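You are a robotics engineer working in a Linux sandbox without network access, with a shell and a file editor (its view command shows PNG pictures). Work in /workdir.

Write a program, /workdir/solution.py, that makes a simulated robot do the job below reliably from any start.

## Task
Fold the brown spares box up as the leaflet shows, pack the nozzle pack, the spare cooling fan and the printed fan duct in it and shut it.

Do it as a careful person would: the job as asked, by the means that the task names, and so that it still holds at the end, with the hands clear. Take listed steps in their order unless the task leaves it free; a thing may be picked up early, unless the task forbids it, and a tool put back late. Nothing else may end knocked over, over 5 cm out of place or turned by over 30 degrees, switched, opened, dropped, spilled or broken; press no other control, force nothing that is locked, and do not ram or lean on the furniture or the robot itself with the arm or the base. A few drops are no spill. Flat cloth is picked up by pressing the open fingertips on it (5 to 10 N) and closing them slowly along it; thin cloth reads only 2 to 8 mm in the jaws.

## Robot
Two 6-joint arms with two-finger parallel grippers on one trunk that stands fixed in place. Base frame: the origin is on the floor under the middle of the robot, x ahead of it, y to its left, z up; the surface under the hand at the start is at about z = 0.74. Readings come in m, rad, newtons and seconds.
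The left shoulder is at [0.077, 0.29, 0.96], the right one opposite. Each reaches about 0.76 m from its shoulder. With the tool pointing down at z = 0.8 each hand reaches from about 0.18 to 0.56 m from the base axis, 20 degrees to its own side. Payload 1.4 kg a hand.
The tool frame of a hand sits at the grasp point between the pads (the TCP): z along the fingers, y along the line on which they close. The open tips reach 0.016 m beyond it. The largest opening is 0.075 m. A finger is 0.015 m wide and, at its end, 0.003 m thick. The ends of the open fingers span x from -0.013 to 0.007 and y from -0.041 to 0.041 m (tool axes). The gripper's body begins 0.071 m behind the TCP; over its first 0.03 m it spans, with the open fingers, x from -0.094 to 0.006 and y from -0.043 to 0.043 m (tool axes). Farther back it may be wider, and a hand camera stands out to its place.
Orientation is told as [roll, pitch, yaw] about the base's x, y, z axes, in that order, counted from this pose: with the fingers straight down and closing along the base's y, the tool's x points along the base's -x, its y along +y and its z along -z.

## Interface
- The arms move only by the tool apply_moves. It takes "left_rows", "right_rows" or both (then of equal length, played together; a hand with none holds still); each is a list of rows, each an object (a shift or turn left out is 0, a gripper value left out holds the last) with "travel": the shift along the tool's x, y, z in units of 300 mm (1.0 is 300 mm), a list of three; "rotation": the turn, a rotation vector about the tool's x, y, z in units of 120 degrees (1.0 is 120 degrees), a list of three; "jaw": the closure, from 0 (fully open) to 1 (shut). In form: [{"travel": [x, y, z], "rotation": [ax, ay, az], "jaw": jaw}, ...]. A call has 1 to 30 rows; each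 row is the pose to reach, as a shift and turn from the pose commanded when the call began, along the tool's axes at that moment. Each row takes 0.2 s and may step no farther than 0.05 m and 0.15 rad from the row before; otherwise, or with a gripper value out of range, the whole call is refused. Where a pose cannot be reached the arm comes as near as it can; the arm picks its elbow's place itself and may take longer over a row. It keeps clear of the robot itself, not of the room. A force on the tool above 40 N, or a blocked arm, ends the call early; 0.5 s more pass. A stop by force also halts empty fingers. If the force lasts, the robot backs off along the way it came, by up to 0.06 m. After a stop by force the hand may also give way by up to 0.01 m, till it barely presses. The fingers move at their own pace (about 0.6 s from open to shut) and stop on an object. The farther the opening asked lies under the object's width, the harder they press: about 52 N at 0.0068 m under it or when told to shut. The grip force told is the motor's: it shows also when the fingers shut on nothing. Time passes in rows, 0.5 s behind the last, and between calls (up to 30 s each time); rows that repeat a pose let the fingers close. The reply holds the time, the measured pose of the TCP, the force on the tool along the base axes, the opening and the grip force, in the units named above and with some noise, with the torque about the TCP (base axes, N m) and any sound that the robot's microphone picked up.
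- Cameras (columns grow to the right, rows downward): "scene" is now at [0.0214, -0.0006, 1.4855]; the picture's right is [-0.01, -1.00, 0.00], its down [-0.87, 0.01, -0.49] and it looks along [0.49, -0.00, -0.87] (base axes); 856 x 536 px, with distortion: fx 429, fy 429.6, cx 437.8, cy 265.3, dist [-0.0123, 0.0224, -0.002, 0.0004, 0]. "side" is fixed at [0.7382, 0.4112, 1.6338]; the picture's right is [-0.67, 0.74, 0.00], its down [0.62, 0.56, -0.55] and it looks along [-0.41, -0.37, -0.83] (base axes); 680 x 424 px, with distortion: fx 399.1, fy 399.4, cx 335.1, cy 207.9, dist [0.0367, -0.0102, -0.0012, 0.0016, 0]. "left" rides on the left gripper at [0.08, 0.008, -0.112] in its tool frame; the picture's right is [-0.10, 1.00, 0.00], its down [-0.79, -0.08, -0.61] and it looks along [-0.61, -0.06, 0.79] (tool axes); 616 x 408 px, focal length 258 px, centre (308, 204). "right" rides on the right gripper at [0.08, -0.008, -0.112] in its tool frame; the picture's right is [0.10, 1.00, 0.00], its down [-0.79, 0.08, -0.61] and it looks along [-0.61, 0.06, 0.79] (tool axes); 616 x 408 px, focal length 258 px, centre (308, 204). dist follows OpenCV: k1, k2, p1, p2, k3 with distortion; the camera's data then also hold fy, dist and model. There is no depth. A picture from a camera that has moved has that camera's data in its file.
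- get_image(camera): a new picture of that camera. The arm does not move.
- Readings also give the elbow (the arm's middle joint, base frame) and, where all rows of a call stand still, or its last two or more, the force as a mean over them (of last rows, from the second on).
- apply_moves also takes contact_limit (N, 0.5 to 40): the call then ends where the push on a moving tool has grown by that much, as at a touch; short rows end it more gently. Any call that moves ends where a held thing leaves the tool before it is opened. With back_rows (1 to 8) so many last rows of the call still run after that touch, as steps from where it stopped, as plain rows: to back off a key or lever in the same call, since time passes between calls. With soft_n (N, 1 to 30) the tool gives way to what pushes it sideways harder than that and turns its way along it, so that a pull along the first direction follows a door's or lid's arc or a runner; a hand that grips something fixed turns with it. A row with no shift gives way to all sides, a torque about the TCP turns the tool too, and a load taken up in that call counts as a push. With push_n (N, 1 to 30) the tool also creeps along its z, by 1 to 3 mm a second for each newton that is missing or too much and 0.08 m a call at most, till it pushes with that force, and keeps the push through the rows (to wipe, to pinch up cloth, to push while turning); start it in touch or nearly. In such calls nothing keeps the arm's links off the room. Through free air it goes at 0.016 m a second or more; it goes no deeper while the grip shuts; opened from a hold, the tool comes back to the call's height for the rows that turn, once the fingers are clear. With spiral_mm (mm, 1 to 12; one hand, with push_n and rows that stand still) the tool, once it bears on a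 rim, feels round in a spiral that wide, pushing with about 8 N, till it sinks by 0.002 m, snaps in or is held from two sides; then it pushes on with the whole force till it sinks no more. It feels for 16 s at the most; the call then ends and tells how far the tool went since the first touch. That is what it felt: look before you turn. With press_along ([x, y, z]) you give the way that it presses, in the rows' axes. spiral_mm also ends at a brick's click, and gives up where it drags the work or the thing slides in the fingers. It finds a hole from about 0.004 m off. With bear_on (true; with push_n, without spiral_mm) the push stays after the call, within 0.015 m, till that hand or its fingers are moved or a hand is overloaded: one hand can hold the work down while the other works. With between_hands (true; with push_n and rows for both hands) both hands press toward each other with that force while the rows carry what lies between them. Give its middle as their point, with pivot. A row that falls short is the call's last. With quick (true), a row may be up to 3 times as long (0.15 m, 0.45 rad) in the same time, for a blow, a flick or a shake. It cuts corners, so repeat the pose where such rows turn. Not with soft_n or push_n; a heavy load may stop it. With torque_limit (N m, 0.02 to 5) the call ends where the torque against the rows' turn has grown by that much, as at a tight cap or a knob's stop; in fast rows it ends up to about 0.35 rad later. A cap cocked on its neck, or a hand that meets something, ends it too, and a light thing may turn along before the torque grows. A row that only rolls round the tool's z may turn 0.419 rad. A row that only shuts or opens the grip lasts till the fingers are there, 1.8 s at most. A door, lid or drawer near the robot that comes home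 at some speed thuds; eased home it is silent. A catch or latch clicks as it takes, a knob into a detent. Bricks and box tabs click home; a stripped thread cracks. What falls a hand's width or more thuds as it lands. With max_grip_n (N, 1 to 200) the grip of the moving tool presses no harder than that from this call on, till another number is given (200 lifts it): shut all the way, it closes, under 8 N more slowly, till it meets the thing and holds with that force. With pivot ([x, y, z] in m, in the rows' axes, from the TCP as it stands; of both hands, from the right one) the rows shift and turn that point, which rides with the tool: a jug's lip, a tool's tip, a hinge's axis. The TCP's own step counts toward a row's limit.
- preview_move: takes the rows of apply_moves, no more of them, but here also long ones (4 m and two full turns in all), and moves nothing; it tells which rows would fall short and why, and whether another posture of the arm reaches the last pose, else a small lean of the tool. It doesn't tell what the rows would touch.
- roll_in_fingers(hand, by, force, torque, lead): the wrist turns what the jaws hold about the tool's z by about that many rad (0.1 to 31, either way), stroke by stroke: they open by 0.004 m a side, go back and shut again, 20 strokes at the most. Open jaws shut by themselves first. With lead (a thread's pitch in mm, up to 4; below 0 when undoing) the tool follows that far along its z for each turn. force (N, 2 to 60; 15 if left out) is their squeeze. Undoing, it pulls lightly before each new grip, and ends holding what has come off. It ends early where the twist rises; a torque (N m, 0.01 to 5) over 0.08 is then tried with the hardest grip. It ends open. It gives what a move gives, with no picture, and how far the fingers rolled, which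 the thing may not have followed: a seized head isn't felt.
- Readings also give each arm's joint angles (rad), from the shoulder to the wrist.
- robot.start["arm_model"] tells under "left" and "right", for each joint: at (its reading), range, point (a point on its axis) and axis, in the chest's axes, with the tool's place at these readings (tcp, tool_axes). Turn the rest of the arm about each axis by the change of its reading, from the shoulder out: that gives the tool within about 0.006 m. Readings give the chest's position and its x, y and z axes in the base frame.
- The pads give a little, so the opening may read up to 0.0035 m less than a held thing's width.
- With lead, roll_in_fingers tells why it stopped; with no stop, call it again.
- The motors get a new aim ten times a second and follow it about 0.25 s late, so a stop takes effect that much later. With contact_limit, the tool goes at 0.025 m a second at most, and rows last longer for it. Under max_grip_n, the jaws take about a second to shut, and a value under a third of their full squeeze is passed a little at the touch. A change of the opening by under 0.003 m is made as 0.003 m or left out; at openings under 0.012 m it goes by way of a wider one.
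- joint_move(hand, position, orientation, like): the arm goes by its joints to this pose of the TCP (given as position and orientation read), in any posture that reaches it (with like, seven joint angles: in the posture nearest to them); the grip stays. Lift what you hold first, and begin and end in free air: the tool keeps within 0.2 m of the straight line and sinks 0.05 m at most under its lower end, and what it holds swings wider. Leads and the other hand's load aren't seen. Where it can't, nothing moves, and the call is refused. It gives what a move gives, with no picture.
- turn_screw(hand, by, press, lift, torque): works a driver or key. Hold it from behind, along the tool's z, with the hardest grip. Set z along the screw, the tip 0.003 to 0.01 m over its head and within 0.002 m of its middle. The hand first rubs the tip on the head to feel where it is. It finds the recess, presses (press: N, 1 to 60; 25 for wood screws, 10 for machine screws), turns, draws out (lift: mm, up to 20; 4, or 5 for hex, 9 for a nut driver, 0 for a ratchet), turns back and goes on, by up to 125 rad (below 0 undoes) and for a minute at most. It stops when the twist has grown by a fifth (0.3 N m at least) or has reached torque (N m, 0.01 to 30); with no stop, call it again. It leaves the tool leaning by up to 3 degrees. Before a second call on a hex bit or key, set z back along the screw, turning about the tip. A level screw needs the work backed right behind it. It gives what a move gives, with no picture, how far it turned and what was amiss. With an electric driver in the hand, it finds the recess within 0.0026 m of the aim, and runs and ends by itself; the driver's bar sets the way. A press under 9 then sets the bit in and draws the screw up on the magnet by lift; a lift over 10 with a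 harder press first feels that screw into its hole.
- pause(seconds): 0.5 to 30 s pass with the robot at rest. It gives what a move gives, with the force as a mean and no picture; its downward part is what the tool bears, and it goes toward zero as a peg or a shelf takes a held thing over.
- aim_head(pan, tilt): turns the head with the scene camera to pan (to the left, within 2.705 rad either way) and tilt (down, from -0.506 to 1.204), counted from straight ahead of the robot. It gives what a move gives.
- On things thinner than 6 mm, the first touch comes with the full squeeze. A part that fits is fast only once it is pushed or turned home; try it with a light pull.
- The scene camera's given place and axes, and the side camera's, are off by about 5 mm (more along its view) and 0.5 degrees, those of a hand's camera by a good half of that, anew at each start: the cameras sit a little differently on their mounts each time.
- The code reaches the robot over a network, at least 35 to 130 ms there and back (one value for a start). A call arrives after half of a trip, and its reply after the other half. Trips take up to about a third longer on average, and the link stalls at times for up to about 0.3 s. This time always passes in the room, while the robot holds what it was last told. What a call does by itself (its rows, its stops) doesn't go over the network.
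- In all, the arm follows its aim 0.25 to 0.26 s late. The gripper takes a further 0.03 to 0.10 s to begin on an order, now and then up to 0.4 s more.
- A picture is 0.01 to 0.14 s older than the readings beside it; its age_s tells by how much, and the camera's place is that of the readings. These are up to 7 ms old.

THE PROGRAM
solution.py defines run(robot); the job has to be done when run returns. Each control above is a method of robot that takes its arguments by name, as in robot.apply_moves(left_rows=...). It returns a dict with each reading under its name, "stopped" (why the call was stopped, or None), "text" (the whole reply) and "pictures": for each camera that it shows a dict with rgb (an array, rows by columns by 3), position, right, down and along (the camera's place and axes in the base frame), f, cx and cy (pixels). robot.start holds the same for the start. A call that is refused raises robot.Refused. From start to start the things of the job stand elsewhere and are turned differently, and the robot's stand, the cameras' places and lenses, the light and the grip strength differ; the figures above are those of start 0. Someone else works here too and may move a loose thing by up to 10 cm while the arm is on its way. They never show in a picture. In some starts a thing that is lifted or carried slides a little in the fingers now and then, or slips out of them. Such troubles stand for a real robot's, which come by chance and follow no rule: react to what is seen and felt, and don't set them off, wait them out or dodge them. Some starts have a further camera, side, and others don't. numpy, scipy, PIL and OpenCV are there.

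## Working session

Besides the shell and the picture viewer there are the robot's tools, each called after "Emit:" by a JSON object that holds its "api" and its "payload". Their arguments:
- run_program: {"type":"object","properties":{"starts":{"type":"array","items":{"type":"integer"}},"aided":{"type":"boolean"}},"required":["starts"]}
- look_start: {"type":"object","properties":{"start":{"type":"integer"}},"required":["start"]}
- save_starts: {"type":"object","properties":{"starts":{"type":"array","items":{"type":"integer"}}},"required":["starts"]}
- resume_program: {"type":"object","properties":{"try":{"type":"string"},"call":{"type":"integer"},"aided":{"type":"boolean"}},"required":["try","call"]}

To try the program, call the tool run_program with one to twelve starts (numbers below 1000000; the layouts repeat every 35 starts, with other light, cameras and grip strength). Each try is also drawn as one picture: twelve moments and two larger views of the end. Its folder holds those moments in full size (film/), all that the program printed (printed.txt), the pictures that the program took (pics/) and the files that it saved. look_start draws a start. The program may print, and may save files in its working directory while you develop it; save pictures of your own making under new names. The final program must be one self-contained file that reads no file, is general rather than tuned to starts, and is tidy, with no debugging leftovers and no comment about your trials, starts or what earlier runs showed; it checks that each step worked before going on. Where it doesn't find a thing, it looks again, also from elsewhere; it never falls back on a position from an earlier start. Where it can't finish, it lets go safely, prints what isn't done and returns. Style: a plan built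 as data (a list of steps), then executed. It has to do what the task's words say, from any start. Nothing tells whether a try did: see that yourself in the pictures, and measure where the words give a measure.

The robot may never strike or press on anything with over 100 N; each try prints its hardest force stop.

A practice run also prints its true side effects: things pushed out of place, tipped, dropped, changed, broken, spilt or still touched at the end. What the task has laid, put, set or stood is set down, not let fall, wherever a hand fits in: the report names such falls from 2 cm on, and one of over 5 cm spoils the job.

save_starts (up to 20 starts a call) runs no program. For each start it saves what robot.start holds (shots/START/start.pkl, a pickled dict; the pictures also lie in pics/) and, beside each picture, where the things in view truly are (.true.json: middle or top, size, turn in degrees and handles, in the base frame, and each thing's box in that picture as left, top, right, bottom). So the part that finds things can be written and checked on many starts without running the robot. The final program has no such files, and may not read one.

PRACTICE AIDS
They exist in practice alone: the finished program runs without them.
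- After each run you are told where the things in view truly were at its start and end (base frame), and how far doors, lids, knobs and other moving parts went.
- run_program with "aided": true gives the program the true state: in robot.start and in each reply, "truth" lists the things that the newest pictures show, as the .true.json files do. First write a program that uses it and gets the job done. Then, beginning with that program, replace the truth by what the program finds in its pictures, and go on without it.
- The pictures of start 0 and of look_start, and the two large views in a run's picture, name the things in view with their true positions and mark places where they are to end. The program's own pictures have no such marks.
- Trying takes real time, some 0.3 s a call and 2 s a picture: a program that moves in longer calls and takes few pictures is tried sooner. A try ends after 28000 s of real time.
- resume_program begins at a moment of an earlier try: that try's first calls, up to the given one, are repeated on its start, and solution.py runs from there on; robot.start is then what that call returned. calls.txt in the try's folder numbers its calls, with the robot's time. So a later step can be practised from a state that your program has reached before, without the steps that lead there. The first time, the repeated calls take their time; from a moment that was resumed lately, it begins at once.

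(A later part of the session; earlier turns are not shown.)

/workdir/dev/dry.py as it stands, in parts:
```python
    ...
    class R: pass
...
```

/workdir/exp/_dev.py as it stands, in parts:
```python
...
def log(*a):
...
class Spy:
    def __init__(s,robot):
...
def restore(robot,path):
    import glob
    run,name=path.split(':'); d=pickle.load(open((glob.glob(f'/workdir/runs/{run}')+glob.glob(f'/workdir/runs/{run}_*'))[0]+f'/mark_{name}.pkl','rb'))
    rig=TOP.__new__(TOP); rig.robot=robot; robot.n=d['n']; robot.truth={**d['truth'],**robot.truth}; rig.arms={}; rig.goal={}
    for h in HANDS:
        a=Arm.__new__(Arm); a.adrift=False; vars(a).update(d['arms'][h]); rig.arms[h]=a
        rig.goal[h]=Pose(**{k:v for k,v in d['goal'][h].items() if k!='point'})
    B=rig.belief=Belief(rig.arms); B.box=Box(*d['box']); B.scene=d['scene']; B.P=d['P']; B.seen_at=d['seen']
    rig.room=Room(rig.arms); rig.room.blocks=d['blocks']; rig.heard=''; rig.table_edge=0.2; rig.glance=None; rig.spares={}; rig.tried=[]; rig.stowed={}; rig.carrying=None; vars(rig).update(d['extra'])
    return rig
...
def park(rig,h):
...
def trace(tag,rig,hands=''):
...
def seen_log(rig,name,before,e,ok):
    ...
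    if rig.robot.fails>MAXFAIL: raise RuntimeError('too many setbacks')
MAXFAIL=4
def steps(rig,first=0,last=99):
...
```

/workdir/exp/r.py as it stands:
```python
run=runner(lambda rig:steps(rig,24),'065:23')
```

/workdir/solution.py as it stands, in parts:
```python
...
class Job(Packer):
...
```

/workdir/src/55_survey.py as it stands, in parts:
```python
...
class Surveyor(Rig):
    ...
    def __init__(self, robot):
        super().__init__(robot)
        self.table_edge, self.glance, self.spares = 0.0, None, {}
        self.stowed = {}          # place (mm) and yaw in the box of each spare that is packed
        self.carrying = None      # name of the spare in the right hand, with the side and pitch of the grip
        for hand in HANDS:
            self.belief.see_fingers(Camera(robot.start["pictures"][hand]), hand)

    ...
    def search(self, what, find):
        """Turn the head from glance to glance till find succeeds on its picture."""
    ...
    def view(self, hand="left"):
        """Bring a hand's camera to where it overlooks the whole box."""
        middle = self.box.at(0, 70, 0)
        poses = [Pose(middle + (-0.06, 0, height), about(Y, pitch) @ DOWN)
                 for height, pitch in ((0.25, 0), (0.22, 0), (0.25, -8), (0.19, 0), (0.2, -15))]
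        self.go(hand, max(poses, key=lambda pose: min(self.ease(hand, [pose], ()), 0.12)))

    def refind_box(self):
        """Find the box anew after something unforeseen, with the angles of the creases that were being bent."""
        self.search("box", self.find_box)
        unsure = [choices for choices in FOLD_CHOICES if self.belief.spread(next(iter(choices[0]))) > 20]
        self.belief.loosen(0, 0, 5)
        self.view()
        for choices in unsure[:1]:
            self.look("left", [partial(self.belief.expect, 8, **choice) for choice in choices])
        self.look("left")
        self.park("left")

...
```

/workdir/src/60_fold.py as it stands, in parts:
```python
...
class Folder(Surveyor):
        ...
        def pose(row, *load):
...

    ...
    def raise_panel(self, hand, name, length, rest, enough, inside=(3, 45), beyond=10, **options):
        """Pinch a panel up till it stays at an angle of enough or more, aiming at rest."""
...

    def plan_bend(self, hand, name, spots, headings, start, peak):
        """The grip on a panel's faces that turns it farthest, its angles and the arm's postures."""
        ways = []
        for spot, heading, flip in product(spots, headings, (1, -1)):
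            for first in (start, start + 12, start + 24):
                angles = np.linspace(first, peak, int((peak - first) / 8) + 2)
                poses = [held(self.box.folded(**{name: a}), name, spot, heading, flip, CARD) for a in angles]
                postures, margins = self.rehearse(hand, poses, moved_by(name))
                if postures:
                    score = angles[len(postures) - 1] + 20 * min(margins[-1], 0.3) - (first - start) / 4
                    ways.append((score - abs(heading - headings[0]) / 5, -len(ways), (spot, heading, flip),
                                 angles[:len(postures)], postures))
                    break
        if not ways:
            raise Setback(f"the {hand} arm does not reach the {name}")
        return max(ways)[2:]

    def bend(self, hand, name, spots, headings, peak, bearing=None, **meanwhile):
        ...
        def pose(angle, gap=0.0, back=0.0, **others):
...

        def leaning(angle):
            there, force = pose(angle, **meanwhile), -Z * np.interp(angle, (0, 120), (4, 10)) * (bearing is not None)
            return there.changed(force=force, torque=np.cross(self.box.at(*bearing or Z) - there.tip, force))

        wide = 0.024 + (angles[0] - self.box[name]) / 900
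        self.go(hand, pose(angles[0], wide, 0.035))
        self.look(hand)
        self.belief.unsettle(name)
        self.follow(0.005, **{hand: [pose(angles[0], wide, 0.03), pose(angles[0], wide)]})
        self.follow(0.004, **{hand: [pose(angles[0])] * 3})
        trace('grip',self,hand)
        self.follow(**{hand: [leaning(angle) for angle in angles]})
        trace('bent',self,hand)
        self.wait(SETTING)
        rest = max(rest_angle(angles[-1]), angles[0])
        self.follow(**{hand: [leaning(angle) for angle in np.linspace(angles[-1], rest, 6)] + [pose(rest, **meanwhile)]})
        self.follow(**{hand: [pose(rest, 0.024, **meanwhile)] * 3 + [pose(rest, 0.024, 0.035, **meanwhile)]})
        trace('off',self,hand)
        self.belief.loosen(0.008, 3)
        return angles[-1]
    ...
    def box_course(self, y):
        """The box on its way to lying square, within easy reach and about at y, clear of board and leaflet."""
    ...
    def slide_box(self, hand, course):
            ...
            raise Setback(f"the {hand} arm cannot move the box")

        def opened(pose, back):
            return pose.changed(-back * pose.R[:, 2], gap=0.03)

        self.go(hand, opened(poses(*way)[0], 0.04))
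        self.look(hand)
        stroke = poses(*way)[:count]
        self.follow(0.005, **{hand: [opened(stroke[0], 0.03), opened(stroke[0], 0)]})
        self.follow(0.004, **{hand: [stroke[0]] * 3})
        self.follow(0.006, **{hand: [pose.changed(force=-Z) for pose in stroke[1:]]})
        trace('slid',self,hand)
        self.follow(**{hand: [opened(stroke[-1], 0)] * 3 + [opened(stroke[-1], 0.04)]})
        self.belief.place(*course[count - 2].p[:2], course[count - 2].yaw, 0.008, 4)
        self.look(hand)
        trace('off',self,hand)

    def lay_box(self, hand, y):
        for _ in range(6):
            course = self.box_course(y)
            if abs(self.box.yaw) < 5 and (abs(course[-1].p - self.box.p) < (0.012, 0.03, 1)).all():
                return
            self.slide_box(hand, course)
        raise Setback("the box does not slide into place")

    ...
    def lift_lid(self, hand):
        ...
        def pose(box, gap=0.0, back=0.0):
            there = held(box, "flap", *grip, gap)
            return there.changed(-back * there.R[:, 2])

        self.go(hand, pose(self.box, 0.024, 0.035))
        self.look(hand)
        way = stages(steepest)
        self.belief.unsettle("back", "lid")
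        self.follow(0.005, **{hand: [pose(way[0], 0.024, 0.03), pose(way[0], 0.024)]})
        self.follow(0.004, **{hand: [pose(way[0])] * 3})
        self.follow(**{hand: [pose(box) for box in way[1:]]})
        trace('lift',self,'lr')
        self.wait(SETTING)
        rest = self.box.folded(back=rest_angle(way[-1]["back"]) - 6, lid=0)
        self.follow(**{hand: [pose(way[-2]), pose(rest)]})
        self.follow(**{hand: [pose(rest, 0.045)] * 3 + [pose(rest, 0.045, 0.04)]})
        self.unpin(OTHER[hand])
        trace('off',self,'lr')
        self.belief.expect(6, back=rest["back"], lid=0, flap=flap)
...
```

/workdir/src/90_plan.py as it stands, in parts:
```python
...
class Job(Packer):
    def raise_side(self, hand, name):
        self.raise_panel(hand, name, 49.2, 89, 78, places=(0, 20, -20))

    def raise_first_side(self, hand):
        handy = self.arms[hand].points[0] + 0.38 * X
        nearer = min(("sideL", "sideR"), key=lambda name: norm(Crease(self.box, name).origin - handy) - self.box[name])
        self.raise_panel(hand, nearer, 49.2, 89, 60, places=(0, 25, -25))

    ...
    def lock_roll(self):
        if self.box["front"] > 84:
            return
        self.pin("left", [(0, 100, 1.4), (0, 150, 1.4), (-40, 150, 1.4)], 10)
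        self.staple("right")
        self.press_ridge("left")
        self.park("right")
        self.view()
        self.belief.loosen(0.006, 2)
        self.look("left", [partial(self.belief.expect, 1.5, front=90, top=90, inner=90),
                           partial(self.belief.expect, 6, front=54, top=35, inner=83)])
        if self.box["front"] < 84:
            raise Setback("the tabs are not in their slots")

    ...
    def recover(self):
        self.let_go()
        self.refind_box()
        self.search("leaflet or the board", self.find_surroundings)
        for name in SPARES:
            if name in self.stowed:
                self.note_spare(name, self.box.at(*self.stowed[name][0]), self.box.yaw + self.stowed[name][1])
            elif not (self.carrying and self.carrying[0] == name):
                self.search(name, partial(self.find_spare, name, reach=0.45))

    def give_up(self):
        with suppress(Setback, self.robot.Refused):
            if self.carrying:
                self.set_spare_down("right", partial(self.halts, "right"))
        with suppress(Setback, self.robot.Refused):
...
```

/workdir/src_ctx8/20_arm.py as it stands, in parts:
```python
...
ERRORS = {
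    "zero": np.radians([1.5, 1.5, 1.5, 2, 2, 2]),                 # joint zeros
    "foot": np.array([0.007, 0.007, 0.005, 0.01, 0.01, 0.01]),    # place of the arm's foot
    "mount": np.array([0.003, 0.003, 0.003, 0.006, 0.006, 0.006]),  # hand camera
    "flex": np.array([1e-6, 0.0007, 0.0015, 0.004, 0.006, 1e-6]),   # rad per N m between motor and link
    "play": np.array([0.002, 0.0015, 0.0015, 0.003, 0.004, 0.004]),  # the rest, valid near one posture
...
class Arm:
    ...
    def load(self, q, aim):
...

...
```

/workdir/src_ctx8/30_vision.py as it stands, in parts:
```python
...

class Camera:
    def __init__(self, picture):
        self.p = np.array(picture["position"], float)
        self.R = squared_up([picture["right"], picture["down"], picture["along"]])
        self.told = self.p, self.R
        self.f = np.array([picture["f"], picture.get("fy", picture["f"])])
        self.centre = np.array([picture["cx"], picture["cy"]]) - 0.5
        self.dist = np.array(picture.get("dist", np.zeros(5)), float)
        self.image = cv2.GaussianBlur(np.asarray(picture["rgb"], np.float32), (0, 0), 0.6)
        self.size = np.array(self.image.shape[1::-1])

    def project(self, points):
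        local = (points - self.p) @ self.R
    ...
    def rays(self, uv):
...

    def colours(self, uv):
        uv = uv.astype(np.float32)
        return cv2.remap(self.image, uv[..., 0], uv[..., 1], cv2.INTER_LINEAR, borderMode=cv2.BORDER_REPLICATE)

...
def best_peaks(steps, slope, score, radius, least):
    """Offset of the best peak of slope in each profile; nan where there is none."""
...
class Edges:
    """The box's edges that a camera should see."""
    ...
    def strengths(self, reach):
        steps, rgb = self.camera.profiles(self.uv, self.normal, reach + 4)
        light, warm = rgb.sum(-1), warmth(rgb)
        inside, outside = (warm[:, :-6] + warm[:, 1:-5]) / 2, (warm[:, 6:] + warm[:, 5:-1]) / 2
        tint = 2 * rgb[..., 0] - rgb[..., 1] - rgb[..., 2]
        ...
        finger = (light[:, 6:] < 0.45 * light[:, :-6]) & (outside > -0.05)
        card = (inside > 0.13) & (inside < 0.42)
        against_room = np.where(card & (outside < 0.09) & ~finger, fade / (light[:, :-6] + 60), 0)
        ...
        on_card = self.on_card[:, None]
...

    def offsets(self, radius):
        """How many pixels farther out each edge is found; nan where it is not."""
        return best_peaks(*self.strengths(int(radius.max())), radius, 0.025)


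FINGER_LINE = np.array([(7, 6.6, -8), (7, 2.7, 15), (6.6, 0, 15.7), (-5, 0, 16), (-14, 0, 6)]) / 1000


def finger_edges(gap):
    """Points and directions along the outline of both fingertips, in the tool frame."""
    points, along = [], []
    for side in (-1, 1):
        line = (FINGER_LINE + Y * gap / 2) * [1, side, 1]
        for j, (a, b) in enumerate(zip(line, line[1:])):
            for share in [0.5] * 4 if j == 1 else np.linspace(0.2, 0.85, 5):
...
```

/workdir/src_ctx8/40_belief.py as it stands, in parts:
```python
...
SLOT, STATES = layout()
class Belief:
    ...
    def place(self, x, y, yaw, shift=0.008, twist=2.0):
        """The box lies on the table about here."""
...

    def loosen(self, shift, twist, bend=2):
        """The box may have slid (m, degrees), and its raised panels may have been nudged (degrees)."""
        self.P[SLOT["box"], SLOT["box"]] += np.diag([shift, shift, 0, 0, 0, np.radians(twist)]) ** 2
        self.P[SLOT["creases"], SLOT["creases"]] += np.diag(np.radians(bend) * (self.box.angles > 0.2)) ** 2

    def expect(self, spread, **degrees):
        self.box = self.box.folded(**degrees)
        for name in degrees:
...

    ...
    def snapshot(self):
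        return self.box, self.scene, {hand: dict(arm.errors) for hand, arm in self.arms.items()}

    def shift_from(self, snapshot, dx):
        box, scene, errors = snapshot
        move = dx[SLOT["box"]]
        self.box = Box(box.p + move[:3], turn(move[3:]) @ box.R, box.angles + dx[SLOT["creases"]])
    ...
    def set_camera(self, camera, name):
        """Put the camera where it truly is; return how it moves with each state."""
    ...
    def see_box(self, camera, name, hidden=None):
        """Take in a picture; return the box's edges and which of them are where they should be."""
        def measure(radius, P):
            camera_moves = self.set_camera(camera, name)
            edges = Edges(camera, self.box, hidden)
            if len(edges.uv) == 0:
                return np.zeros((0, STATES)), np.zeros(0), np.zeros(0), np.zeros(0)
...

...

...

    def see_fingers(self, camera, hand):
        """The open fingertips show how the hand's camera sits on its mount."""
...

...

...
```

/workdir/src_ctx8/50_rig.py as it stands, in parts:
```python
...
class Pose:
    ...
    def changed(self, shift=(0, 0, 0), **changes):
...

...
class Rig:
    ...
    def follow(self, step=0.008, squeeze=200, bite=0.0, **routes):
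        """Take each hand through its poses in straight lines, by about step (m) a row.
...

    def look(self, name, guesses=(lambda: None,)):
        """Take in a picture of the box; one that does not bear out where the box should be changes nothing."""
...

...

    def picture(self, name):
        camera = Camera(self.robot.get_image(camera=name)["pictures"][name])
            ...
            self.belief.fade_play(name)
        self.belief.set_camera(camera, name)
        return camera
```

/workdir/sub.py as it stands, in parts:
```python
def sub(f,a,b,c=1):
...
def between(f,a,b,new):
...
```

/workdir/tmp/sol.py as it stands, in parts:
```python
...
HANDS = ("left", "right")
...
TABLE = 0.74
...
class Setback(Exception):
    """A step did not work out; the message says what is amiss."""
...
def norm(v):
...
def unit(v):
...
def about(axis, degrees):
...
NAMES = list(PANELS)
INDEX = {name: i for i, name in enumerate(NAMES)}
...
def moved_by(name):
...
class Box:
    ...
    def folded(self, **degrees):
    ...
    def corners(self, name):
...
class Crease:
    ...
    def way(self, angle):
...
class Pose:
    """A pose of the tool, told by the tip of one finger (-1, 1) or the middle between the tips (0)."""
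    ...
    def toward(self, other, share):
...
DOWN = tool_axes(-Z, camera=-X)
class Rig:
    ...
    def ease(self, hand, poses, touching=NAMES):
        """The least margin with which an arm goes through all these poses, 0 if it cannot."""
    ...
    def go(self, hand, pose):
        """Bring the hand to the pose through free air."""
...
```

```bash
cd /workdir && cat > tmp/ed.py <<'EOF'
import sys; sys.path.insert(0,'/workdir')
from sub import *
sub('src/30_vision.py','''        return best_peaks(*self.strengths(int(radius.max())), radius, 0.025)
''','''        return best_peaks(*self.strengths(int(radius.max())), radius, 0.025)

    def fits(self, within=1.5):
        """Which edge points are found within so many pixels of their place."""
        if len(self.uv) == 0:
            return np.zeros(0, bool)
        return abs(self.offsets(np.full(len(self.uv), int(within + 1.5)))) < within


def merit(fits):
    return fits.sum() - 0.5 * (~fits).sum()
''')
between('src/40_belief.py','        edges = Edges(camera, self.box, hidden)\n        return edges, abs(','    def see_fingers','''        return Edges(camera, self.box, hidden)

    def see_best(self, camera, name, guesses, hidden):
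        """Take in a picture under that one of several guesses which it bears out best."""
        start, results = self.snapshot(), []
        for guess in guesses:
            self.go_back(start)
            guess()
            edges = self.see_box(camera, name, hidden)
            results.append((merit(edges.fits()), self.snapshot(), edges))
        _, best, edges = max(results, key=lambda result: result[0])
        self.go_back(best)
        return edges

    def mend(self, edges, name, hidden, suspects=()):
        """Try each panel that the picture does not bear out, and the suspects, at all other angles."""
        def share(edges):
            own = edges.fits()[edges.panel == INDEX[crease]]
            return (own.sum() + 2) / (len(own) + 4)

        for crease in NAMES[1:]:
            if share(edges) > 0.3 and crease not in suspects:
                continue
            start = self.snapshot()
            self.set_camera(edges.camera, name)
            boxes = [self.box.folded(**{crease: angle}) for angle in range(-50, 121, 5)]
            boxes = [box for box in boxes if box.corners(crease)[:, 2].min() > TABLE - 0.002]
            angle = max(boxes or [self.box], key=lambda box: merit(Edges(edges.camera, box, hidden).fits(4.5)))[crease]
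            if abs(angle - self.box[crease]) > 7:
                self.loosen(0.001, 0.5, 3)
                self.expect(4, **{crease: angle})
                mended = self.see_box(edges.camera, name, hidden)
                log('    mend',crease,f'{start[0][crease]:.0f}>{self.box[crease]:.0f} share {share(mended):.2f} gain',merit(mended.fits())-merit(edges.fits()))
                if share(mended) > 0.55 and merit(mended.fits()) > merit(edges.fits()) + 12:
                    edges = mended
                else:
                    self.go_back(start)
                    self.set_camera(edges.camera, name)
        return edges

''')
sub('src/40_belief.py','''        return self.box, self.scene, {hand: dict(arm.errors) for hand, arm in self.arms.items()}

    def shift_from(self, snapshot, dx):
        box, scene, errors = snapshot
''','''        return self.box, self.scene, {hand: dict(arm.errors) for hand, arm in self.arms.items()}, self.P.copy()

    def go_back(self, snapshot):
        self.shift_from(snapshot, np.zeros(STATES))
        self.P = snapshot[3].copy()

    def shift_from(self, snapshot, dx):
        box, scene, errors, _ = snapshot
''')
sub('src/40_belief.py','(self.box.angles > 0.2)','(abs(self.box.angles) > 0.1)')
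sub('src/40_belief.py','''return the box's edges and which of them are where they should be."""''','''return the box's edges in it."""''')
between('src/50_rig.py','    def look(self','    def picture','''    def look(self, name, guesses=(lambda: None,), suspects=()):
        """Take in a picture of the box; one that does not bear out where the box should be changes nothing."""
        camera = self.picture(name)
        before = self.belief.snapshot()
        edges = self.belief.see_best(camera, name, guesses, self.room.hides)
        if name in HANDS:
            edges = self.belief.mend(edges, name, self.room.hides, suspects)
        fits = edges.fits()
        seen_log(self,name,before,edges,fits)
        if fits.sum() < max(25, 0.45 * len(fits)):
            self.belief.go_back(before)
            raise Setback("the box is not as it was thought to be")

    def gauge(self, hand, name, low, high):
        """Look how far a crease stands, which should be somewhere from low to high."""
        angles = np.linspace(high, low, int((high - low) / 18) + 2)
        self.look(hand, [partial(self.belief.expect, 8, **{name: angle}) for angle in angles], [name])
        return self.box[name]

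''')
sub('src/60_fold.py','''        self.belief.loosen(0.006, 2)
        return course[-1][0]''','''        self.belief.loosen(0.006, 2)
        if course[-1][0] > 130:
            self.belief.expect(10, **{ear: self.box[ear] for ear in moved_by(name)[1:]})
        return course[-1][0]''')
sub('src/90_plan.py','self.raise_panel(hand, name, 49.2, 89, 78, places=(0, 20, -20))','self.raise_panel(hand, name, 49.2, 87, 80, beyond=0, places=(0, 20, -20))')
sub('src/90_plan.py','self.raise_panel(hand, nearer, 49.2, 89, 60, places=(0, 25, -25))','self.raise_panel(hand, nearer, 49.2, 87, 60, beyond=0, places=(0, 25, -25))')
# grip checks
sub('src/60_fold.py','''    def plan_bend(self''','''    def grip_card(self, hand, wide, shut):
        """Move in on a panel with the fingers apart and shut them on its faces."""
        self.follow(0.005, **{hand: [wide.changed(-0.03 * wide.R[:, 2]), wide]})
        self.follow(0.004, **{hand: [shut] * 3})
        trace('grip %.1f' % (self.arms[hand].gap*1e3),self,hand)
        if not 0.0007 < self.arms[hand].gap < 0.005:
            raise Setback("the fingers have missed the card")

    def plan_bend(self''')
sub('src/60_fold.py','''        self.follow(0.005, **{hand: [pose(angles[0], wide, 0.03), pose(angles[0], wide)]})
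        self.follow(0.004, **{hand: [pose(angles[0])] * 3})
        trace('grip',self,hand)
''','''        self.grip_card(hand, pose(angles[0], wide), pose(angles[0]))
''')
sub('src/60_fold.py','''        self.follow(0.005, **{hand: [opened(stroke[0], 0.03), opened(stroke[0], 0)]})
        self.follow(0.004, **{hand: [stroke[0]] * 3})
''','''        self.grip_card(hand, opened(stroke[0], 0), stroke[0])
''')
sub('src/60_fold.py','''        self.follow(0.005, **{hand: [pose(way[0], 0.024, 0.03), pose(way[0], 0.024)]})
        self.follow(0.004, **{hand: [pose(way[0])] * 3})
''','''        self.grip_card(hand, pose(way[0], 0.024), pose(way[0]))
''')
EOF
python3 tmp/ed.py; grep -n "see_box\|see_best\|snapshot" src/*.py exp/_dev.py dev/dry.py tmp/g1.py | grep -v "^src/40"; cat src/45_room.py | sed -n 1,90p
```

```text
src/50_rig.py:224:        before, P = self.belief.snapshot(), self.belief.P.copy()
src/50_rig.py:225:        edges, fits = self.belief.see_best(camera, name, guesses, self.room.hides)
exp/_dev.py:97:        now=rig.belief.snapshot(); a=rig.box.R.T@(rig.here(name).tip-rig.box.p); rig.belief.shift_from(before,np.zeros(STATES))
# ---------------------------------------------------------------- keeping clear

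def hand_balls():
    """Balls that fill the hand: centre with the jaws shut, side that it opens to, radius."""
    rows = []
    for depth in (0.0015, 0.007, 0.013, 0.020, 0.027, 0.035, 0.044, 0.054, 0.064, 0.074):
        r = np.interp(depth, (0, 0.026, 0.046, 0.066), (0.003, 0.007, 0.015, 0.024)) / 2
        for x in np.linspace(0.007 - r, r - 0.005 - 0.93 * depth, 2 + int(depth / 0.016)):
            rows += [(x, side * r, REACH - depth, side, r) for side in (-1, 1)]
    rows += [(x, y, -0.087, 0, 0.017) for x in (-0.079, -0.056, -0.032, -0.009) for y in (-0.03, 0, 0.03)]
    rows += [(-0.044, 0, -0.115, 0, 0.033), (-0.044, 0, -0.15, 0, 0.033)]
    rows += [(0.08, 0, -0.112, 0, 0.022), (0.045, 0, -0.122, 0, 0.012), (0.015, 0, -0.122, 0, 0.012)]
    rows = np.array(rows)
    return rows[:, :3], rows[:, 3], rows[:, 4]


HAND_BALLS, HAND_SIDES, HAND_RADII = hand_balls()
RADII = np.r_[HAND_RADII, 0.036, 0.036, np.full(9, 0.045)]
FINGER_BALLS = np.r_[HAND_SIDES != 0, np.zeros(11, bool)]


def balls(arm, q, gap):
    """Centres of the balls that fill hand and arm."""
    p, R, at, axes = arm.true_chain(q)
    hand = (HAND_BALLS + np.outer(HAND_SIDES, Y) * gap / 2) @ R.T + p
    return np.vstack([hand, at[4], at[4] + 0.025 * axes[4], np.linspace(at[3], at[2], 6),
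                      np.linspace(at[2], at[1], 5)[1:4]])


def block_distance(points, middle, axes, half):
    beyond = abs((points - middle) @ axes) - half
    return norm(np.maximum(beyond, 0)) + np.minimum(beyond.max(-1), 0)


TRUNK = np.array([-0.037, 0, 0.437]), np.eye(3), np.array([0.2, 0.42, 0.437])
LEAFLET_SIZE, LEAFLET_LEAN = np.array([0.006, 0.42, 0.297]), 30


def leaflet_block(x, y, yaw):
    """The leaflet, from the middle of its foot."""
    axes = about(Z, yaw) @ about(Y, LEAFLET_LEAN)
    return np.array([x, y, TABLE]) + axes[:, 2] * LEAFLET_SIZE[2] / 2, axes, LEAFLET_SIZE / 2


class Room:
    """What the arms have to keep clear of."""

    def __init__(self, arms):
        self.arms, self.blocks = arms, {"trunk": TRUNK}
        self.dice = np.random.default_rng(0)

    def clearance(self, hand, q, gap, box=None, other=None):
        """Least room round the arm; without a box, the fingers may touch the table."""
        points = balls(self.arms[hand], q, gap)
        room = points[:, 2] - TABLE + (FINGER_BALLS if box is None else 0)
        for block in self.blocks.values():
            room = np.minimum(room, block_distance(points, *block))
        if box is not None:
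            room = np.minimum(room, box.distance(points))
        if other is not None:
            room = np.minimum(room, (norm(points[:, None] - other) - RADII).min(1) - 0.015)
        return (room - RADII).min()

    def route(self, hand, first, last, gap, box, other, margin=0.025):
        """Postures that lead from first to last through free air."""
        arm = self.arms[hand]
        ends = [self.clearance(hand, q, gap, box, other) - 0.002 for q in (first, last)]

        def free(a, b):
            for share in self.dice.permutation(np.linspace(0, 1, int(abs(b - a).max() / 0.03) + 2)):
                q = a + (b - a) * share
                wanted = min(margin, *(room + 0.03 * abs(q - end).max() for room, end in zip(ends, (first, last))))
                if self.clearance(hand, q, gap, box, other) < wanted:
                    return False
            return True

        def raised(q, lift):
            p, R = arm.true_chain(q)[:2]
            return arm.solve(p + lift, R, q, 0.15)[0]

        if free(first, last):
            return [last]
        for attempt in range(60):
            lifts = Z * (0.04 + 0.02 * min(attempt, 6)) + self.dice.normal(size=(2, 3)) * 0.05 * (attempt > 4)
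            a, b = raised(first, lifts[0]), raised(last, lifts[1])
            middle = raised((a + b) / 2, Z * 0.05 + self.dice.normal(size=3) * 0.06) if attempt > 15 else (a + b) / 2
            if free(first, a) and free(b, last) and free(a, middle) and free(middle, b):
                return [a, middle, b, last]
        raise Setback(f"the {hand} arm finds no free way")
Traceback (most recent call last):
  File "/workdir/tmp/ed.py", line 3, in <module>
    sub('src/30_vision.py','''        return best_peaks(*self.strengths(int(radius.max())), radius, 0.025)
    ~~~^^^^^^^^^^^^^^^^^^^^^^^^^^^^^^^^^^^^^^^^^^^^^^^^^^^^^^^^^^^^^^^^^^^^^^^^^^^^^^^^^^^^^^^^^^^^^^^^^^^
  File "/workdir/sub.py", line 2, in sub
    s=open('/workdir/src/'+f).read(); assert a in s,(f,a); open('/workdir/src/'+f,'w').write(s.replace(a,b) if c==0 else s.replace(a,b,c))
      ~~~~^^^^^^^^^^^^^^^^^^^
FileNotFoundError: [Errno 2] No such file or directory: '/workdir/src/src/30_vision.py'
```

```bash
cd /workdir && sed -i "s#'src/#'#g" tmp/ed.py && cat >> tmp/ed.py <<'EOF'
between('55_survey.py','        poses = [Pose(middle + (-0.06','    def refind_box','''        toward = unit((middle - self.arms[hand].points[0]) * (1, 1, 0))
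        poses = [Pose(middle + height * Z - back * toward, about(Z, np.degrees(np.arcsin(toward[1]))) @ about(Y, pitch) @ DOWN)
                 for back in (0.06, 0.12, 0.18, 0.24) for height, pitch in ((0.25, 0), (0.22, 0), (0.19, 0), (0.2, -15))]
        self.go(hand, max(poses, key=lambda pose: min(self.ease(hand, [pose], ()), 0.12)))

''')
sub('60_fold.py','''    def lay_box(self, hand, y):
''','''    def lay_box(self, hand, y):
        self.lane = y
''')
sub('60_fold.py','''        super().__init__(robot)
        self.tried = [] ''','''        super().__init__(robot)
        self.lane = None      # the y at which the box is to lie
        self.tried = [] ''')
sub('90_plan.py','''                self.search(name, partial(self.find_spare, name, reach=0.45))
''','''                self.search(name, partial(self.find_spare, name, reach=0.45))
        if self.lane and self.box["lid"] < 50:
            if abs(self.box.yaw) > 12 or norm(self.box_course(self.lane)[-1].p - self.box.p) > 0.04:
                self.lay_box("left", self.lane)
                self.park("left")
''')
EOF
python3 tmp/ed.py && sed -i 's/rig.stowed={}; /rig.stowed={}; rig.lane=None; /' exp/_dev.py && echo "run=runner(lambda rig:steps(rig,4,7),'067_start19:3')" > exp/r.py && ./build.sh exp/r.py && cat > /tmp/t.py <<'EOF'
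EOF
grep -n "stowed" src/*.py | head -20
```

```text
src/55_survey.py:20:        self.stowed = {}          # place (mm) and yaw in the box of each spare that is packed
src/70_pack.py:32:            room = min([0.01] + [block_distance(points, *self.room.blocks[other]).min() for other in self.stowed])
src/70_pack.py:131:            self.stowed[name] = np.r_[(foot - self.box.p) @ self.box.R[:, :2] * 1000, 1.4], yaw - self.box.yaw
src/70_pack.py:132:        return name in self.stowed
src/90_plan.py:78:            if name in self.stowed:
src/90_plan.py:79:                self.note_spare(name, self.box.at(*self.stowed[name][0]), self.box.yaw + self.stowed[name][1])
```

Emit:
{"api": "resume_program", "payload": {"try": "067_start19", "call": 56, "aided": true}}

```text
start 19: the program ran to its end; ended at 470 s after 121 calls; force stops 1, the hardest at 40 N; side effects: none; picture: runs/068_start19/film.png
truly, at the start (base frame, m): brown spares box middle [0.53, 0.062, 0.741], turned 38.0 degrees; nozzle pack middle [0.605, -0.226, 0.758], turned -73.0 degrees; brown spares box inside top [0.529, 0.064, 0.743], turned 38.0 degrees; spare cooling fan middle [0.442, -0.275, 0.759], turned -73.0 degrees; printed fan duct middle [0.523, -0.25, 0.759], turned -73.0 degrees; brown spares box left lid wing middle [0.337, 0.146, 0.741], turned to 0.0 degrees (shut 90.0, open 0.0); brown spares box left back ear middle [0.385, 0.067, 0.741], turned to 0.0 degrees (shut 90.0, open 0.0); brown spares box lid middle [0.417, 0.206, 0.741], turned to -0.0 degrees (shut 90.0, open 0.0); brown spares box back wall middle [0.472, 0.136, 0.741], turned to -0.0 degrees (shut 90.0, open 0.0); brown spares box lid flap middle [0.366, 0.272, 0.741], turned to 0.0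 degrees (shut 90.0, open 0.0); brown spares box left side middle [0.443, -0.006, 0.741], turned to 0.0 degrees (shut 90.0, open 0.0); spares order board middle [0.518, -0.252, 0.744], turned -73.0 degrees; brown spares box right lid wing middle [0.495, 0.27, 0.741], turned to 0.0 degrees (shut 90.0, open 0.0); brown spares box left front ear middle [0.501, -0.081, 0.741], turned to -0.0 degrees (shut 90.0, open 0.0); brown spares box right back ear middle [0.56, 0.204, 0.741], turned to 0.0 degrees (shut 90.0, open 0.0); brown spares box front wall middle [0.588, -0.011, 0.741], turned to -0.0 degrees (shut 90.0, open 0.0)
truly, at the end (base frame, m): brown spares box middle [0.458, 0.195, 0.742], turned 1.0 degrees; nozzle pack middle [0.605, -0.226, 0.758], turned -73.0 degrees; brown spares box inside top [0.458, 0.197, 0.743], turned 1.0 degrees; spare cooling fan middle [0.442, -0.275, 0.759], turned -73.0 degrees; printed fan duct middle [0.523, -0.25, 0.759], turned -73.0 degrees; brown spares box inner wall middle [0.46, 0.055, 0.761], turned to 52.3 degrees (shut 90.0, open 0.0); brown spares box wall top middle [0.459, 0.073, 0.742], turned to 0.1 degrees (shut 90.0, open 0.0); brown spares box front wall middle [0.459, 0.101, 0.741], turned to 0.0 degrees (shut 90.0, open 0.0); brown spares box left front ear middle [0.369, 0.099, 0.766], turned to -0.1 degrees (shut 90.0, open 0.0); brown spares box right front ear middle [0.563, 0.108, 0.767], turned to -40.2 degrees (shut 90.0, open 0.0); brown spares box left side middle [0.368, 0.194, 0.766], turned to 81.8 degrees (shut 90.0, open 0.0); brown spares box right side middle [0.543, 0.196, 0.766], turned to 93.8 degrees (shut 90.0, open 0.0); brown spares box back wall middle [0.457, 0.289, 0.742], turned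 to -0.0 degrees (shut 90.0, open 0.0); brown spares box left back ear middle [0.367, 0.287, 0.766], turned to -0.1 degrees (shut 90.0, open 0.0); brown spares box right back ear middle [0.56, 0.283, 0.767], turned to -40.2 degrees (shut 90.0, open 0.0); brown spares box lid middle [0.456, 0.377, 0.741], turned to 0.0 degrees (shut 90.0, open 0.0)
truly, parts that move: brown spares box left lid wing turns from 90 (shut) to 0 (open) degrees: 0 at the start, 0 to 0.2 on the way, 0.2 at the end; brown spares box left back ear turns from 90 (shut) to 0 (open) degrees: 0 at the start, -7.8 to 0.3 on the way, -0.1 at the end; brown spares box lid turns from 90 (shut) to 0 (open) degrees: -0 at the start, -0.1 to 0.1 on the way, 0 at the end; brown spares box back wall turns from 90 (shut) to 0 (open) degrees: -0 at the start, -0.2 to 0.1 on the way, -0 at the end; brown spares box lid flap turns from 90 (shut) to 0 (open) degrees: 0 at the start, 0 to 0 on the way, 0 at the end; brown spares box left side turns from 90 (shut) to 0 (open) degrees: 0 at the start, 0 to 138.3 on the way, 81.8 at the end; brown spares box right lid wing turns from 90 (shut) to 0 (open) degrees: 0 at the start, 0 to 0 on the way, 0 at the end; brown spares box left front ear turns from 90 (shut) to 0 (open) degrees: -0 at the start, -7.8 to 0.2 on the way, -0.1 at the end
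lay the box ready: the box is not as it was thought to be
raise the near side: the box is not as it was thought to be
raise the near side: the box is not as it was thought to be
raise the near side: the box is not as it was thought to be
```

```bash
cd /workdir && cat > lg.sh <<'EOF'
#!/bin/bash
# lg.sh RUNGLOB from to [width]
d=$(ls -d /workdir/runs/$1* | head -1)
sed -n "${2:-1},${3:-999}p" $d/log.txt | grep -v -E "^  spare|^  room| bite " | sed -E 's/ dR [-0-9,]+//g; s/ t0//; s/np.float64//g; s/  +/ /g' | cut -c1-${4:-140}
EOF
chmod +x lg.sh; ./lg.sh 068
```

```text
-- 4 lay the box ready @56
 slide ('sideR', 0, 20, -1) 5 4 455,210,741
 mend fearR -0>-26 share 0.36 gain 39.0
 mend bearR -0>-43 share 0.37 gain 28.5
 look 58 l 103/194 4,2,-1 [37/81] sideR=106/94 fearR=-0/-40 bearR=-0/-40
 60 grip 2.0 l:77,2,30 e -2,-4,1 F -1,-0,1 g2/60 | box -7,-15,1 y-1 sideR=105 bearR=-40 fearR=-40
 62 slid l:91,106,29 e 1,0,-1 F 1,-1,0 g2/60 | box 16,136,1 y-36 
 mend fearR -0>-30 share 0.50 gain 9.5
 mend bearR -0>-38 share 0.33 gain 13.5
 look 64 l 45/142 -9,3,-1 [12/38] sideR=105/94 fearR=-0/-40 bearR=-0/-40
!! SETBACK the box is not as it was thought to be look < slide_box < lay_box
 64 at l:65,16,63 e -2,-3,-3 F 0,-0,-0 g30/0 | r:-155,-694,239 e 0,0,0 F -0,-0,1 g75/0 | box -1,-14,1 y1 sideR=94
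 box 0.68 439,200,740 -4
 mend sideL -0>27 share 0.10 gain 5.5
 mend sideR 129>95 share 0.88 gain 7.5
 look 72 l 206/360 -10,5,-1 [11/52] sideR=129/94 bearR=0/-40
== mark 4 call 77 t=175
-- 5 raise the near side @77
 pinch sideL start 0 inset 3 0 -1 0 40 [44. 39. 51.]
 mend sideL -0>69 share 0.25 gain 22.0
 mend sideR 129>39 share 0.29 gain 25.5
 mend fearL -0>20 share 0.25 gain -0.5
 mend bearL 0>44 share 0.11 gain -1.0
 mend bearR 0>-25 share 0.08 gain 17.5
 look 79 l 31/159 -3,0,-0 [2/34] sideR=129/94 bearR=0/-40
!! SETBACK the box is not as it was thought to be look < pinch < raise_panel < raise_side
 79 at l:-83,0,22 e 1,0,-1 F 0,2,2 g66/0 | r:-163,-676,239 e -0,1,-0 F 1,-1,1 g75/0 | box 1,-3,1 y0 
 box 0.66 453,197,740 0
 mend sideL -0>26 share 0.10 gain 1.0
 mend sideR 129>95 share 0.88 gain 5.5
 look 86 l 209/352 0,-1,-1 [0/34] sideR=129/94 fearR=0/-40 bearR=0/-40
 pinch sideL start 0 inset 3 0 1 -15 40 [44. 39. 51.]
 mend sideR 129>44 share 0.40 gain 2.5
 mend fearL -0>85 share 0.15 gain -7.0
 mend fearR 0>-25 share 0.08 gain 13.5
 look 93 l 57/156 -1,0,1 [16/35] sideR=129/94 bearR=0/-40
!! SETBACK the box is not as it was thought to be look < pinch < raise_panel < raise_side
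 93 at l:-83,2,20 e 1,2,-3 F 4,2,0 g66/0 | r:-165,-676,238 e -0,0,-1 F 2,-1,-1 g75/0 | box 0,-3,1 y0 
 box 0.67 454,195,740 0
 mend sideL -0>31 share 0.09 gain 3.0
 mend sideR 129>95 share 0.88 gain 1.0
 look 100 l 212/352 2,-4,-0 [0/34] sideR=129/94 fearR=0/-40 bearR=0/-40
 pinch sideL start 0 inset 3 0 1 0 40 [44. 39. 51.]
 mend sideL -0>27 share 0.34 gain 8.5
 mend sideR 129>30 share 0.40 gain 8.5
 mend fearR 0>-55 share 0.56 gain 43.5
 look 107 l 73/157 -1,2,0 [3/34] sideR=116/94 bearR=0/-40
 >> 110 stopped in row 11 (left hand): the held thing left the tool; the commanded pose is now the measured one
111 off l:-81,-0,64 e 3,-0,-12 F 2,-1,-0 g74/0 | box 0,-3,1 y0 sideL=14
 mend sideL 13>30 share 0.47 gain 25.5
 mend sideR 116>99 share 0.36 gain 10.0
 look 112 l 88/152 1,-0,0 [20/34] sideR=116/94 bearR=0/-40
 pinch sideL start 13 inset 15 0 -1 0 40 [63. 39. 56.]
 mend sideL 13>25 share 0.14 gain 4.0
 mend sideR 116>32 share 0.50 gain 38.0
 mend fearL -0>24 share 0.40 gain 2.5
 mend bearL 0>29 share 0.23 gain 11.0
 mend bearR 0>-54 share 0.48 gain 44.5
 mend wingL -0>55 share 0.31 gain 0.0
 look 115 l 17/141 -1,-0,-0 [4/35] sideR=116/94 bearR=0/-40
!! SETBACK the box is not as it was thought to be look < pinch < raise_panel < raise_side
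115 at l:-75,5,31 e -3,5,-3 F -2,2,-1 g74/0 | r:-158,-675,242 e 0,-0,-1 F 0,0,-1 g75/0 | box 0,-2,1 y1 
 box 0.65 452,197,740 0
 mend sideL 13>30 share 0.06 gain 0.5
 mend bearL 0>22 share 0.18 gain -6.5
 mend bearR 0>-41 share 0.90 gain 60.0
 look 123 l 252/343 -0,-1,-1 [0/35] 
 pinch sideL start 13 inset 15 0 1 -30 45 [69. 44. 55.]
 mend sideR 95>30 share 0.13 gain -4.5
 mend fearR -55>-45 share 0.38 gain 2.0
 look 130 l 89/170 -1,2,0 [13/33] 
133 bent l:-80,1,6 e -9,1,4 F -3,1,23 g49/0 | box 0,-1,-0 y0 sideL=65
135 off l:-70,-2,66 e 1,-2,0 F -1,0,-2 g68/0 | box 1,-1,1 y0 sideL=36
 look 136 l 168/217 -1,-1,-0 [44/60] 
 pinch sideL start 36 inset 23 0 -1 0 35 [142. 35. 15.]
 mend wingL -0>55 share 0.18 gain -18.5
 look 139 l 119/213 -1,0,-0 [33/66] 
142 bent l:-80,2,4 e -16,2,2 F 0,-0,18 g10/0 | box -1,-2,-1 y-1 sideL=125
144 off l:-65,-1,66 e -2,-1,0 F 0,-0,-1 g42/0 | box 4,-2,0 y0 sideL=70
 mend sideL 71>35 share 0.53 gain -6.0
 mend wingL -0>27 share 0.11 gain -19.0
 look 145 l 152/242 -2,3,0 [43/68] 
 pinch sideL start 71 inset 45 0 -1 0 60 [153. 30. 25.]
 mend wingL -0>30 share 0.11 gain -21.5
 look 147 l 148/224 0,-0,1 [42/68] 
150 bent l:-55,1,4 e -14,1,3 F 4,-2,20 g20/5 | box 1,0,-0 y0 sideL=138 fearL=-6 bearL=-6
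152 off l:-43,-0,66 e -1,-0,1 F 1,-1,-1 g59/0 | box 2,0,1 y0 sideL=82 fearL=-0 bearL=-0
 mend wingL -0>29 share 0.11 gain -19.5
 look 153 l 154/233 -1,-3,-0 [51/70] 
== mark 5 call 153 t=381
-- 6 raise the far side @153
== mark 6 call 153 t=381
-- 7 crease the inner wall @153
 pinch inner start 0 inset 3 -30 1 0 45 [50. 44. 48.]
 mend fearR -40>-50 share 0.50 gain 1.5
 look 155 l 149/227 2,4,1 [50/62] 
158 bent l:-30,-129,4 e -0,-7,3 F 3,-2,23 g46/8 | box 2,-4,1 y0 inner=46 top=2
160 off l:-33,-123,61 e -3,-1,-2 F -3,1,-0 g57/0 | box 2,-3,1 y0 inner=23 top=-0
 mend inner 23>24 share 0.77 gain -1.0
 look 161 l 103/158 1,0,-0 [47/60] 
 pinch inner start 23 inset 20 -30 1 0 60 [91. 48. 47.]
 look 163 l 183/263 -1,1,0 [48/62] 
166 bent l:-29,-108,5 e 1,-3,3 F 1,-1,23 g40/0 | box 3,-3,1 y0 inner=92 top=10
168 off l:-34,-107,63 e -4,-2,-0 F 1,-0,-1 g63/0 | box 3,-1,1 y0 inner=40 top=0
 look 169 l 203/280 2,0,0 [82/104] 
 pinch inner start 41 inset 28 -15 1 0 60 [95. 30. 44.]
 look 171 l 196/271 -2,-1,1 [78/104] 
174 bent l:-15,-100,4 e 0,-3,2 F 1,-2,23 g40/0 | box 3,-3,1 y0 inner=91 top=8
176 off l:-16,-97,62 e -1,0,-1 F -7,3,-0 g68/0 | box 3,-3,1 y0 inner=52 top=0
 mend inner 52>52 share 0.97 gain 1.0
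 look 177 l 215/241 -3,0,1 [102/103] 
== mark 7 call 177 t=470
ALL DONE
```

```bash
cd /workdir && d=runs/068_start19/ov && python3 dev/mont.py $d/058_left.png $d/072_left.png $d/079_left.png $d/123_left.png -c 2 -s 1
```

```text
(no output)
```

View /workdir/tmp/a.png

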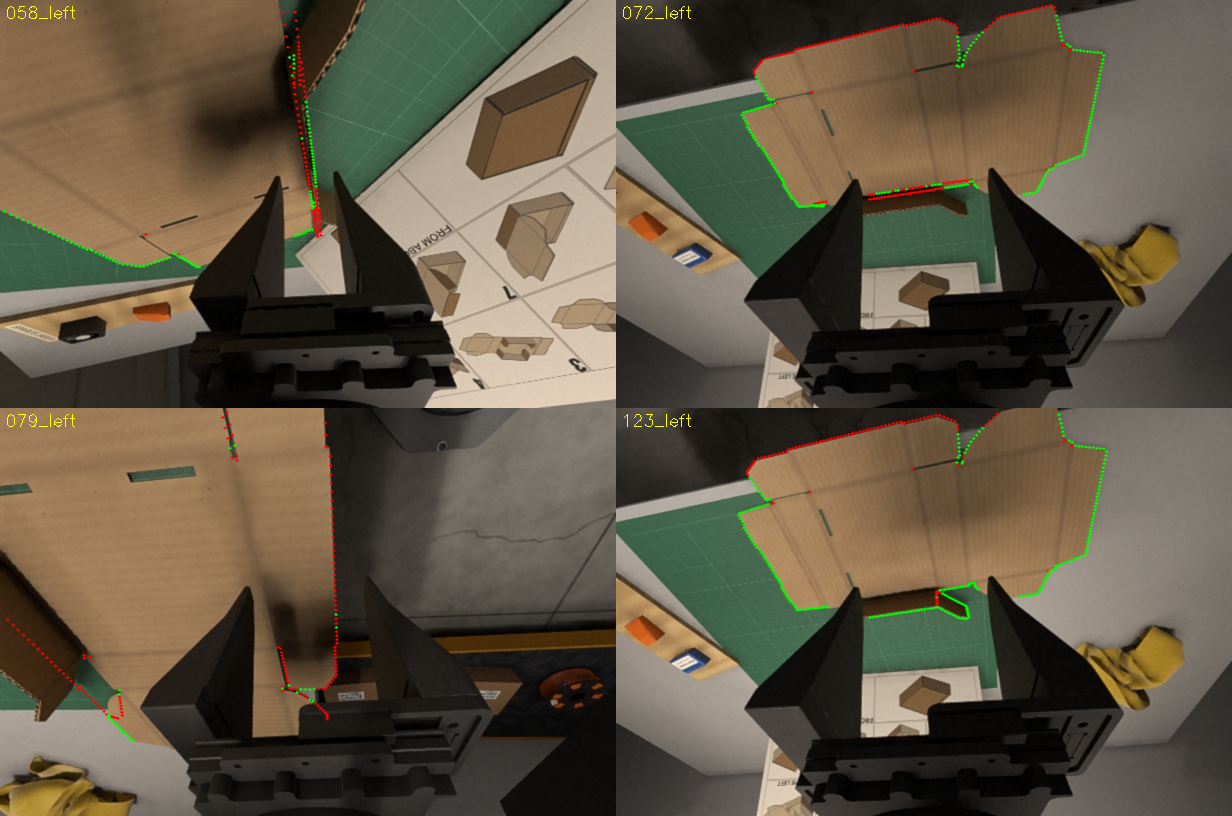

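```bash
cd /workdir && cat > tmp/ed.py <<'EOF'
import sys; sys.path.insert(0,'/workdir')
from sub import *
sub('30_vision.py','''        self.size = np.array(self.image.shape[1::-1])
''','''        self.size = np.array(self.image.shape[1::-1])
        self.robot = np.zeros(self.size[::-1] // CELL + 1, np.uint8)
''')
sub('30_vision.py','''class Camera:
''','''CELL = 8              # pixels to a cell of the grid that tells where the robot shows


class Camera:
''')
sub('30_vision.py','''    def colours(self, uv):''','''    def mark_robot(self, hidden):
        cells = np.moveaxis(np.indices(self.robot.shape)[::-1], 0, -1)
        covered = hidden(self.p, self.p + self.rays((cells + 0.5) * CELL)).reshape(self.robot.shape)
        self.robot = cv2.dilate(covered.astype(np.uint8), np.ones((5, 5), np.uint8))

    def shows_robot(self, uv):
        cells = np.clip(uv, 0, self.size - 1).astype(int) // CELL
        return self.robot[cells[..., 1], cells[..., 0]] > 0

    def colours(self, uv):''')
sub('30_vision.py','''        card = (inside > 0.13)''','''        finger &= self.camera.shows_robot(self.uv[:, None] + self.normal[:, None] * steps[6:, None])
        card = (inside > 0.13)''')
sub('50_rig.py','''        self.belief.set_camera(camera, name)
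        return camera''','''        self.belief.set_camera(camera, name)
        camera.mark_robot(self.room.hides)
        return camera''')
sub('40_belief.py','''        def share(edges):
            own = edges.fits()[edges.panel == INDEX[crease]]
            return (own.sum() + 2) / (len(own) + 4)
''','''        def own(edges):
            return edges.fits()[edges.panel == INDEX[crease]]

        def share(edges):
            return (own(edges).sum() + 2) / (len(own(edges)) + 4)
''')
sub('40_belief.py','''                if share(mended) > 0.55 and merit(mended.fits()) > merit(edges.fits()) + 12:
''','''                gain = merit(mended.fits()) - merit(edges.fits())
                if share(mended) > 0.55 and gain > 0 and gain + merit(own(mended)) - merit(own(edges)) > 24:
''')
sub('40_belief.py','''    def expect(self''','''    def distrust_arms(self):
        """What was learnt of the arms' errors may be partly wrong."""
        for hand, (name, spread) in product(HANDS, ERRORS.items()):
            self.P[SLOT[hand, name], SLOT[hand, name]] += np.diag(np.square(0.1 * spread))

    def expect(self''')
sub('55_survey.py','''        self.belief.loosen(0, 0, 5)
''','''        self.belief.loosen(0, 0, 5)
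        self.belief.distrust_arms()
''')
sub('40_belief.py',"log('    mend',crease,f'{start[0][crease]:.0f}>{self.box[crease]:.0f} share {share(mended):.2f} gain',merit(mended.fits())-merit(edges.fits()))\n                gain","gain")
sub('40_belief.py','''                    edges = mended
''','''                    log('    mend',crease,f'{start[0][crease]:.0f}>{self.box[crease]:.0f} share {share(mended):.2f} gain',gain)
                    edges = mended
''')
EOF
python3 tmp/ed.py; grep -n "ERRORS" -A7 src/20_arm.py | head -14; ./build.sh exp/e8.py; sed -i 's/^MAXFAIL=4/MAXFAIL=5/' exp/_dev.py;  ./build.sh exp/e8.py; cat > tmp/t.py <<'EOF'
import sys,pickle; sys.path.insert(0,'/workdir')
import solution as s, numpy as np, cv2
st=pickle.load(open('shots/19/start.pkl','rb'))
class R: start=st
j=s.Job(R)
c=s.Camera(st['pictures']['left']); j.belief.set_camera(c,'left')
import time; t=time.time(); c.mark_robot(j.room.hides); print(time.time()-t)
im=c.image.astype(np.uint8)[...,::-1].copy(); uv=np.moveaxis(np.indices(im.shape[:2])[::-1],0,-1); m=c.shows_robot(uv); im[m,2]=np.minimum(255,im[m,2].astype(int)+90); cv2.imwrite('tmp/a.png',im)
EOF
python3 tmp/t.py
```

```text
9:ERRORS = {
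10-    "zero": np.radians([1.5, 1.5, 1.5, 2, 2, 2]),                 # joint zeros
11-    "foot": np.array([0.007, 0.007, 0.005, 0.01, 0.01, 0.01]),    # place of the arm's foot
12-    "mount": np.array([0.003, 0.003, 0.003, 0.006, 0.006, 0.006]),  # hand camera
13-    "flex": np.array([1e-6, 0.0007, 0.0015, 0.004, 0.006, 1e-6]),   # rad per N m between motor and link
14-    "play": np.array([0.002, 0.0015, 0.0015, 0.003, 0.004, 0.004]),  # the rest, valid near one posture
15-}
16-USUAL_FLEX = np.array([0.001, 0.001, 0.0012, 0.012, 0.012, 0.012])
--
33:        self.errors = {name: np.zeros(6) for name in ERRORS}
34-        p, R = read_pose(start, hand)
35-        camera = Camera(start["pictures"][hand])
36-        self.eye, self.eye_axes = R.T @ (camera.p - p), R.T @ camera.R
37-        self.read(start)
0.009471893310546875
```

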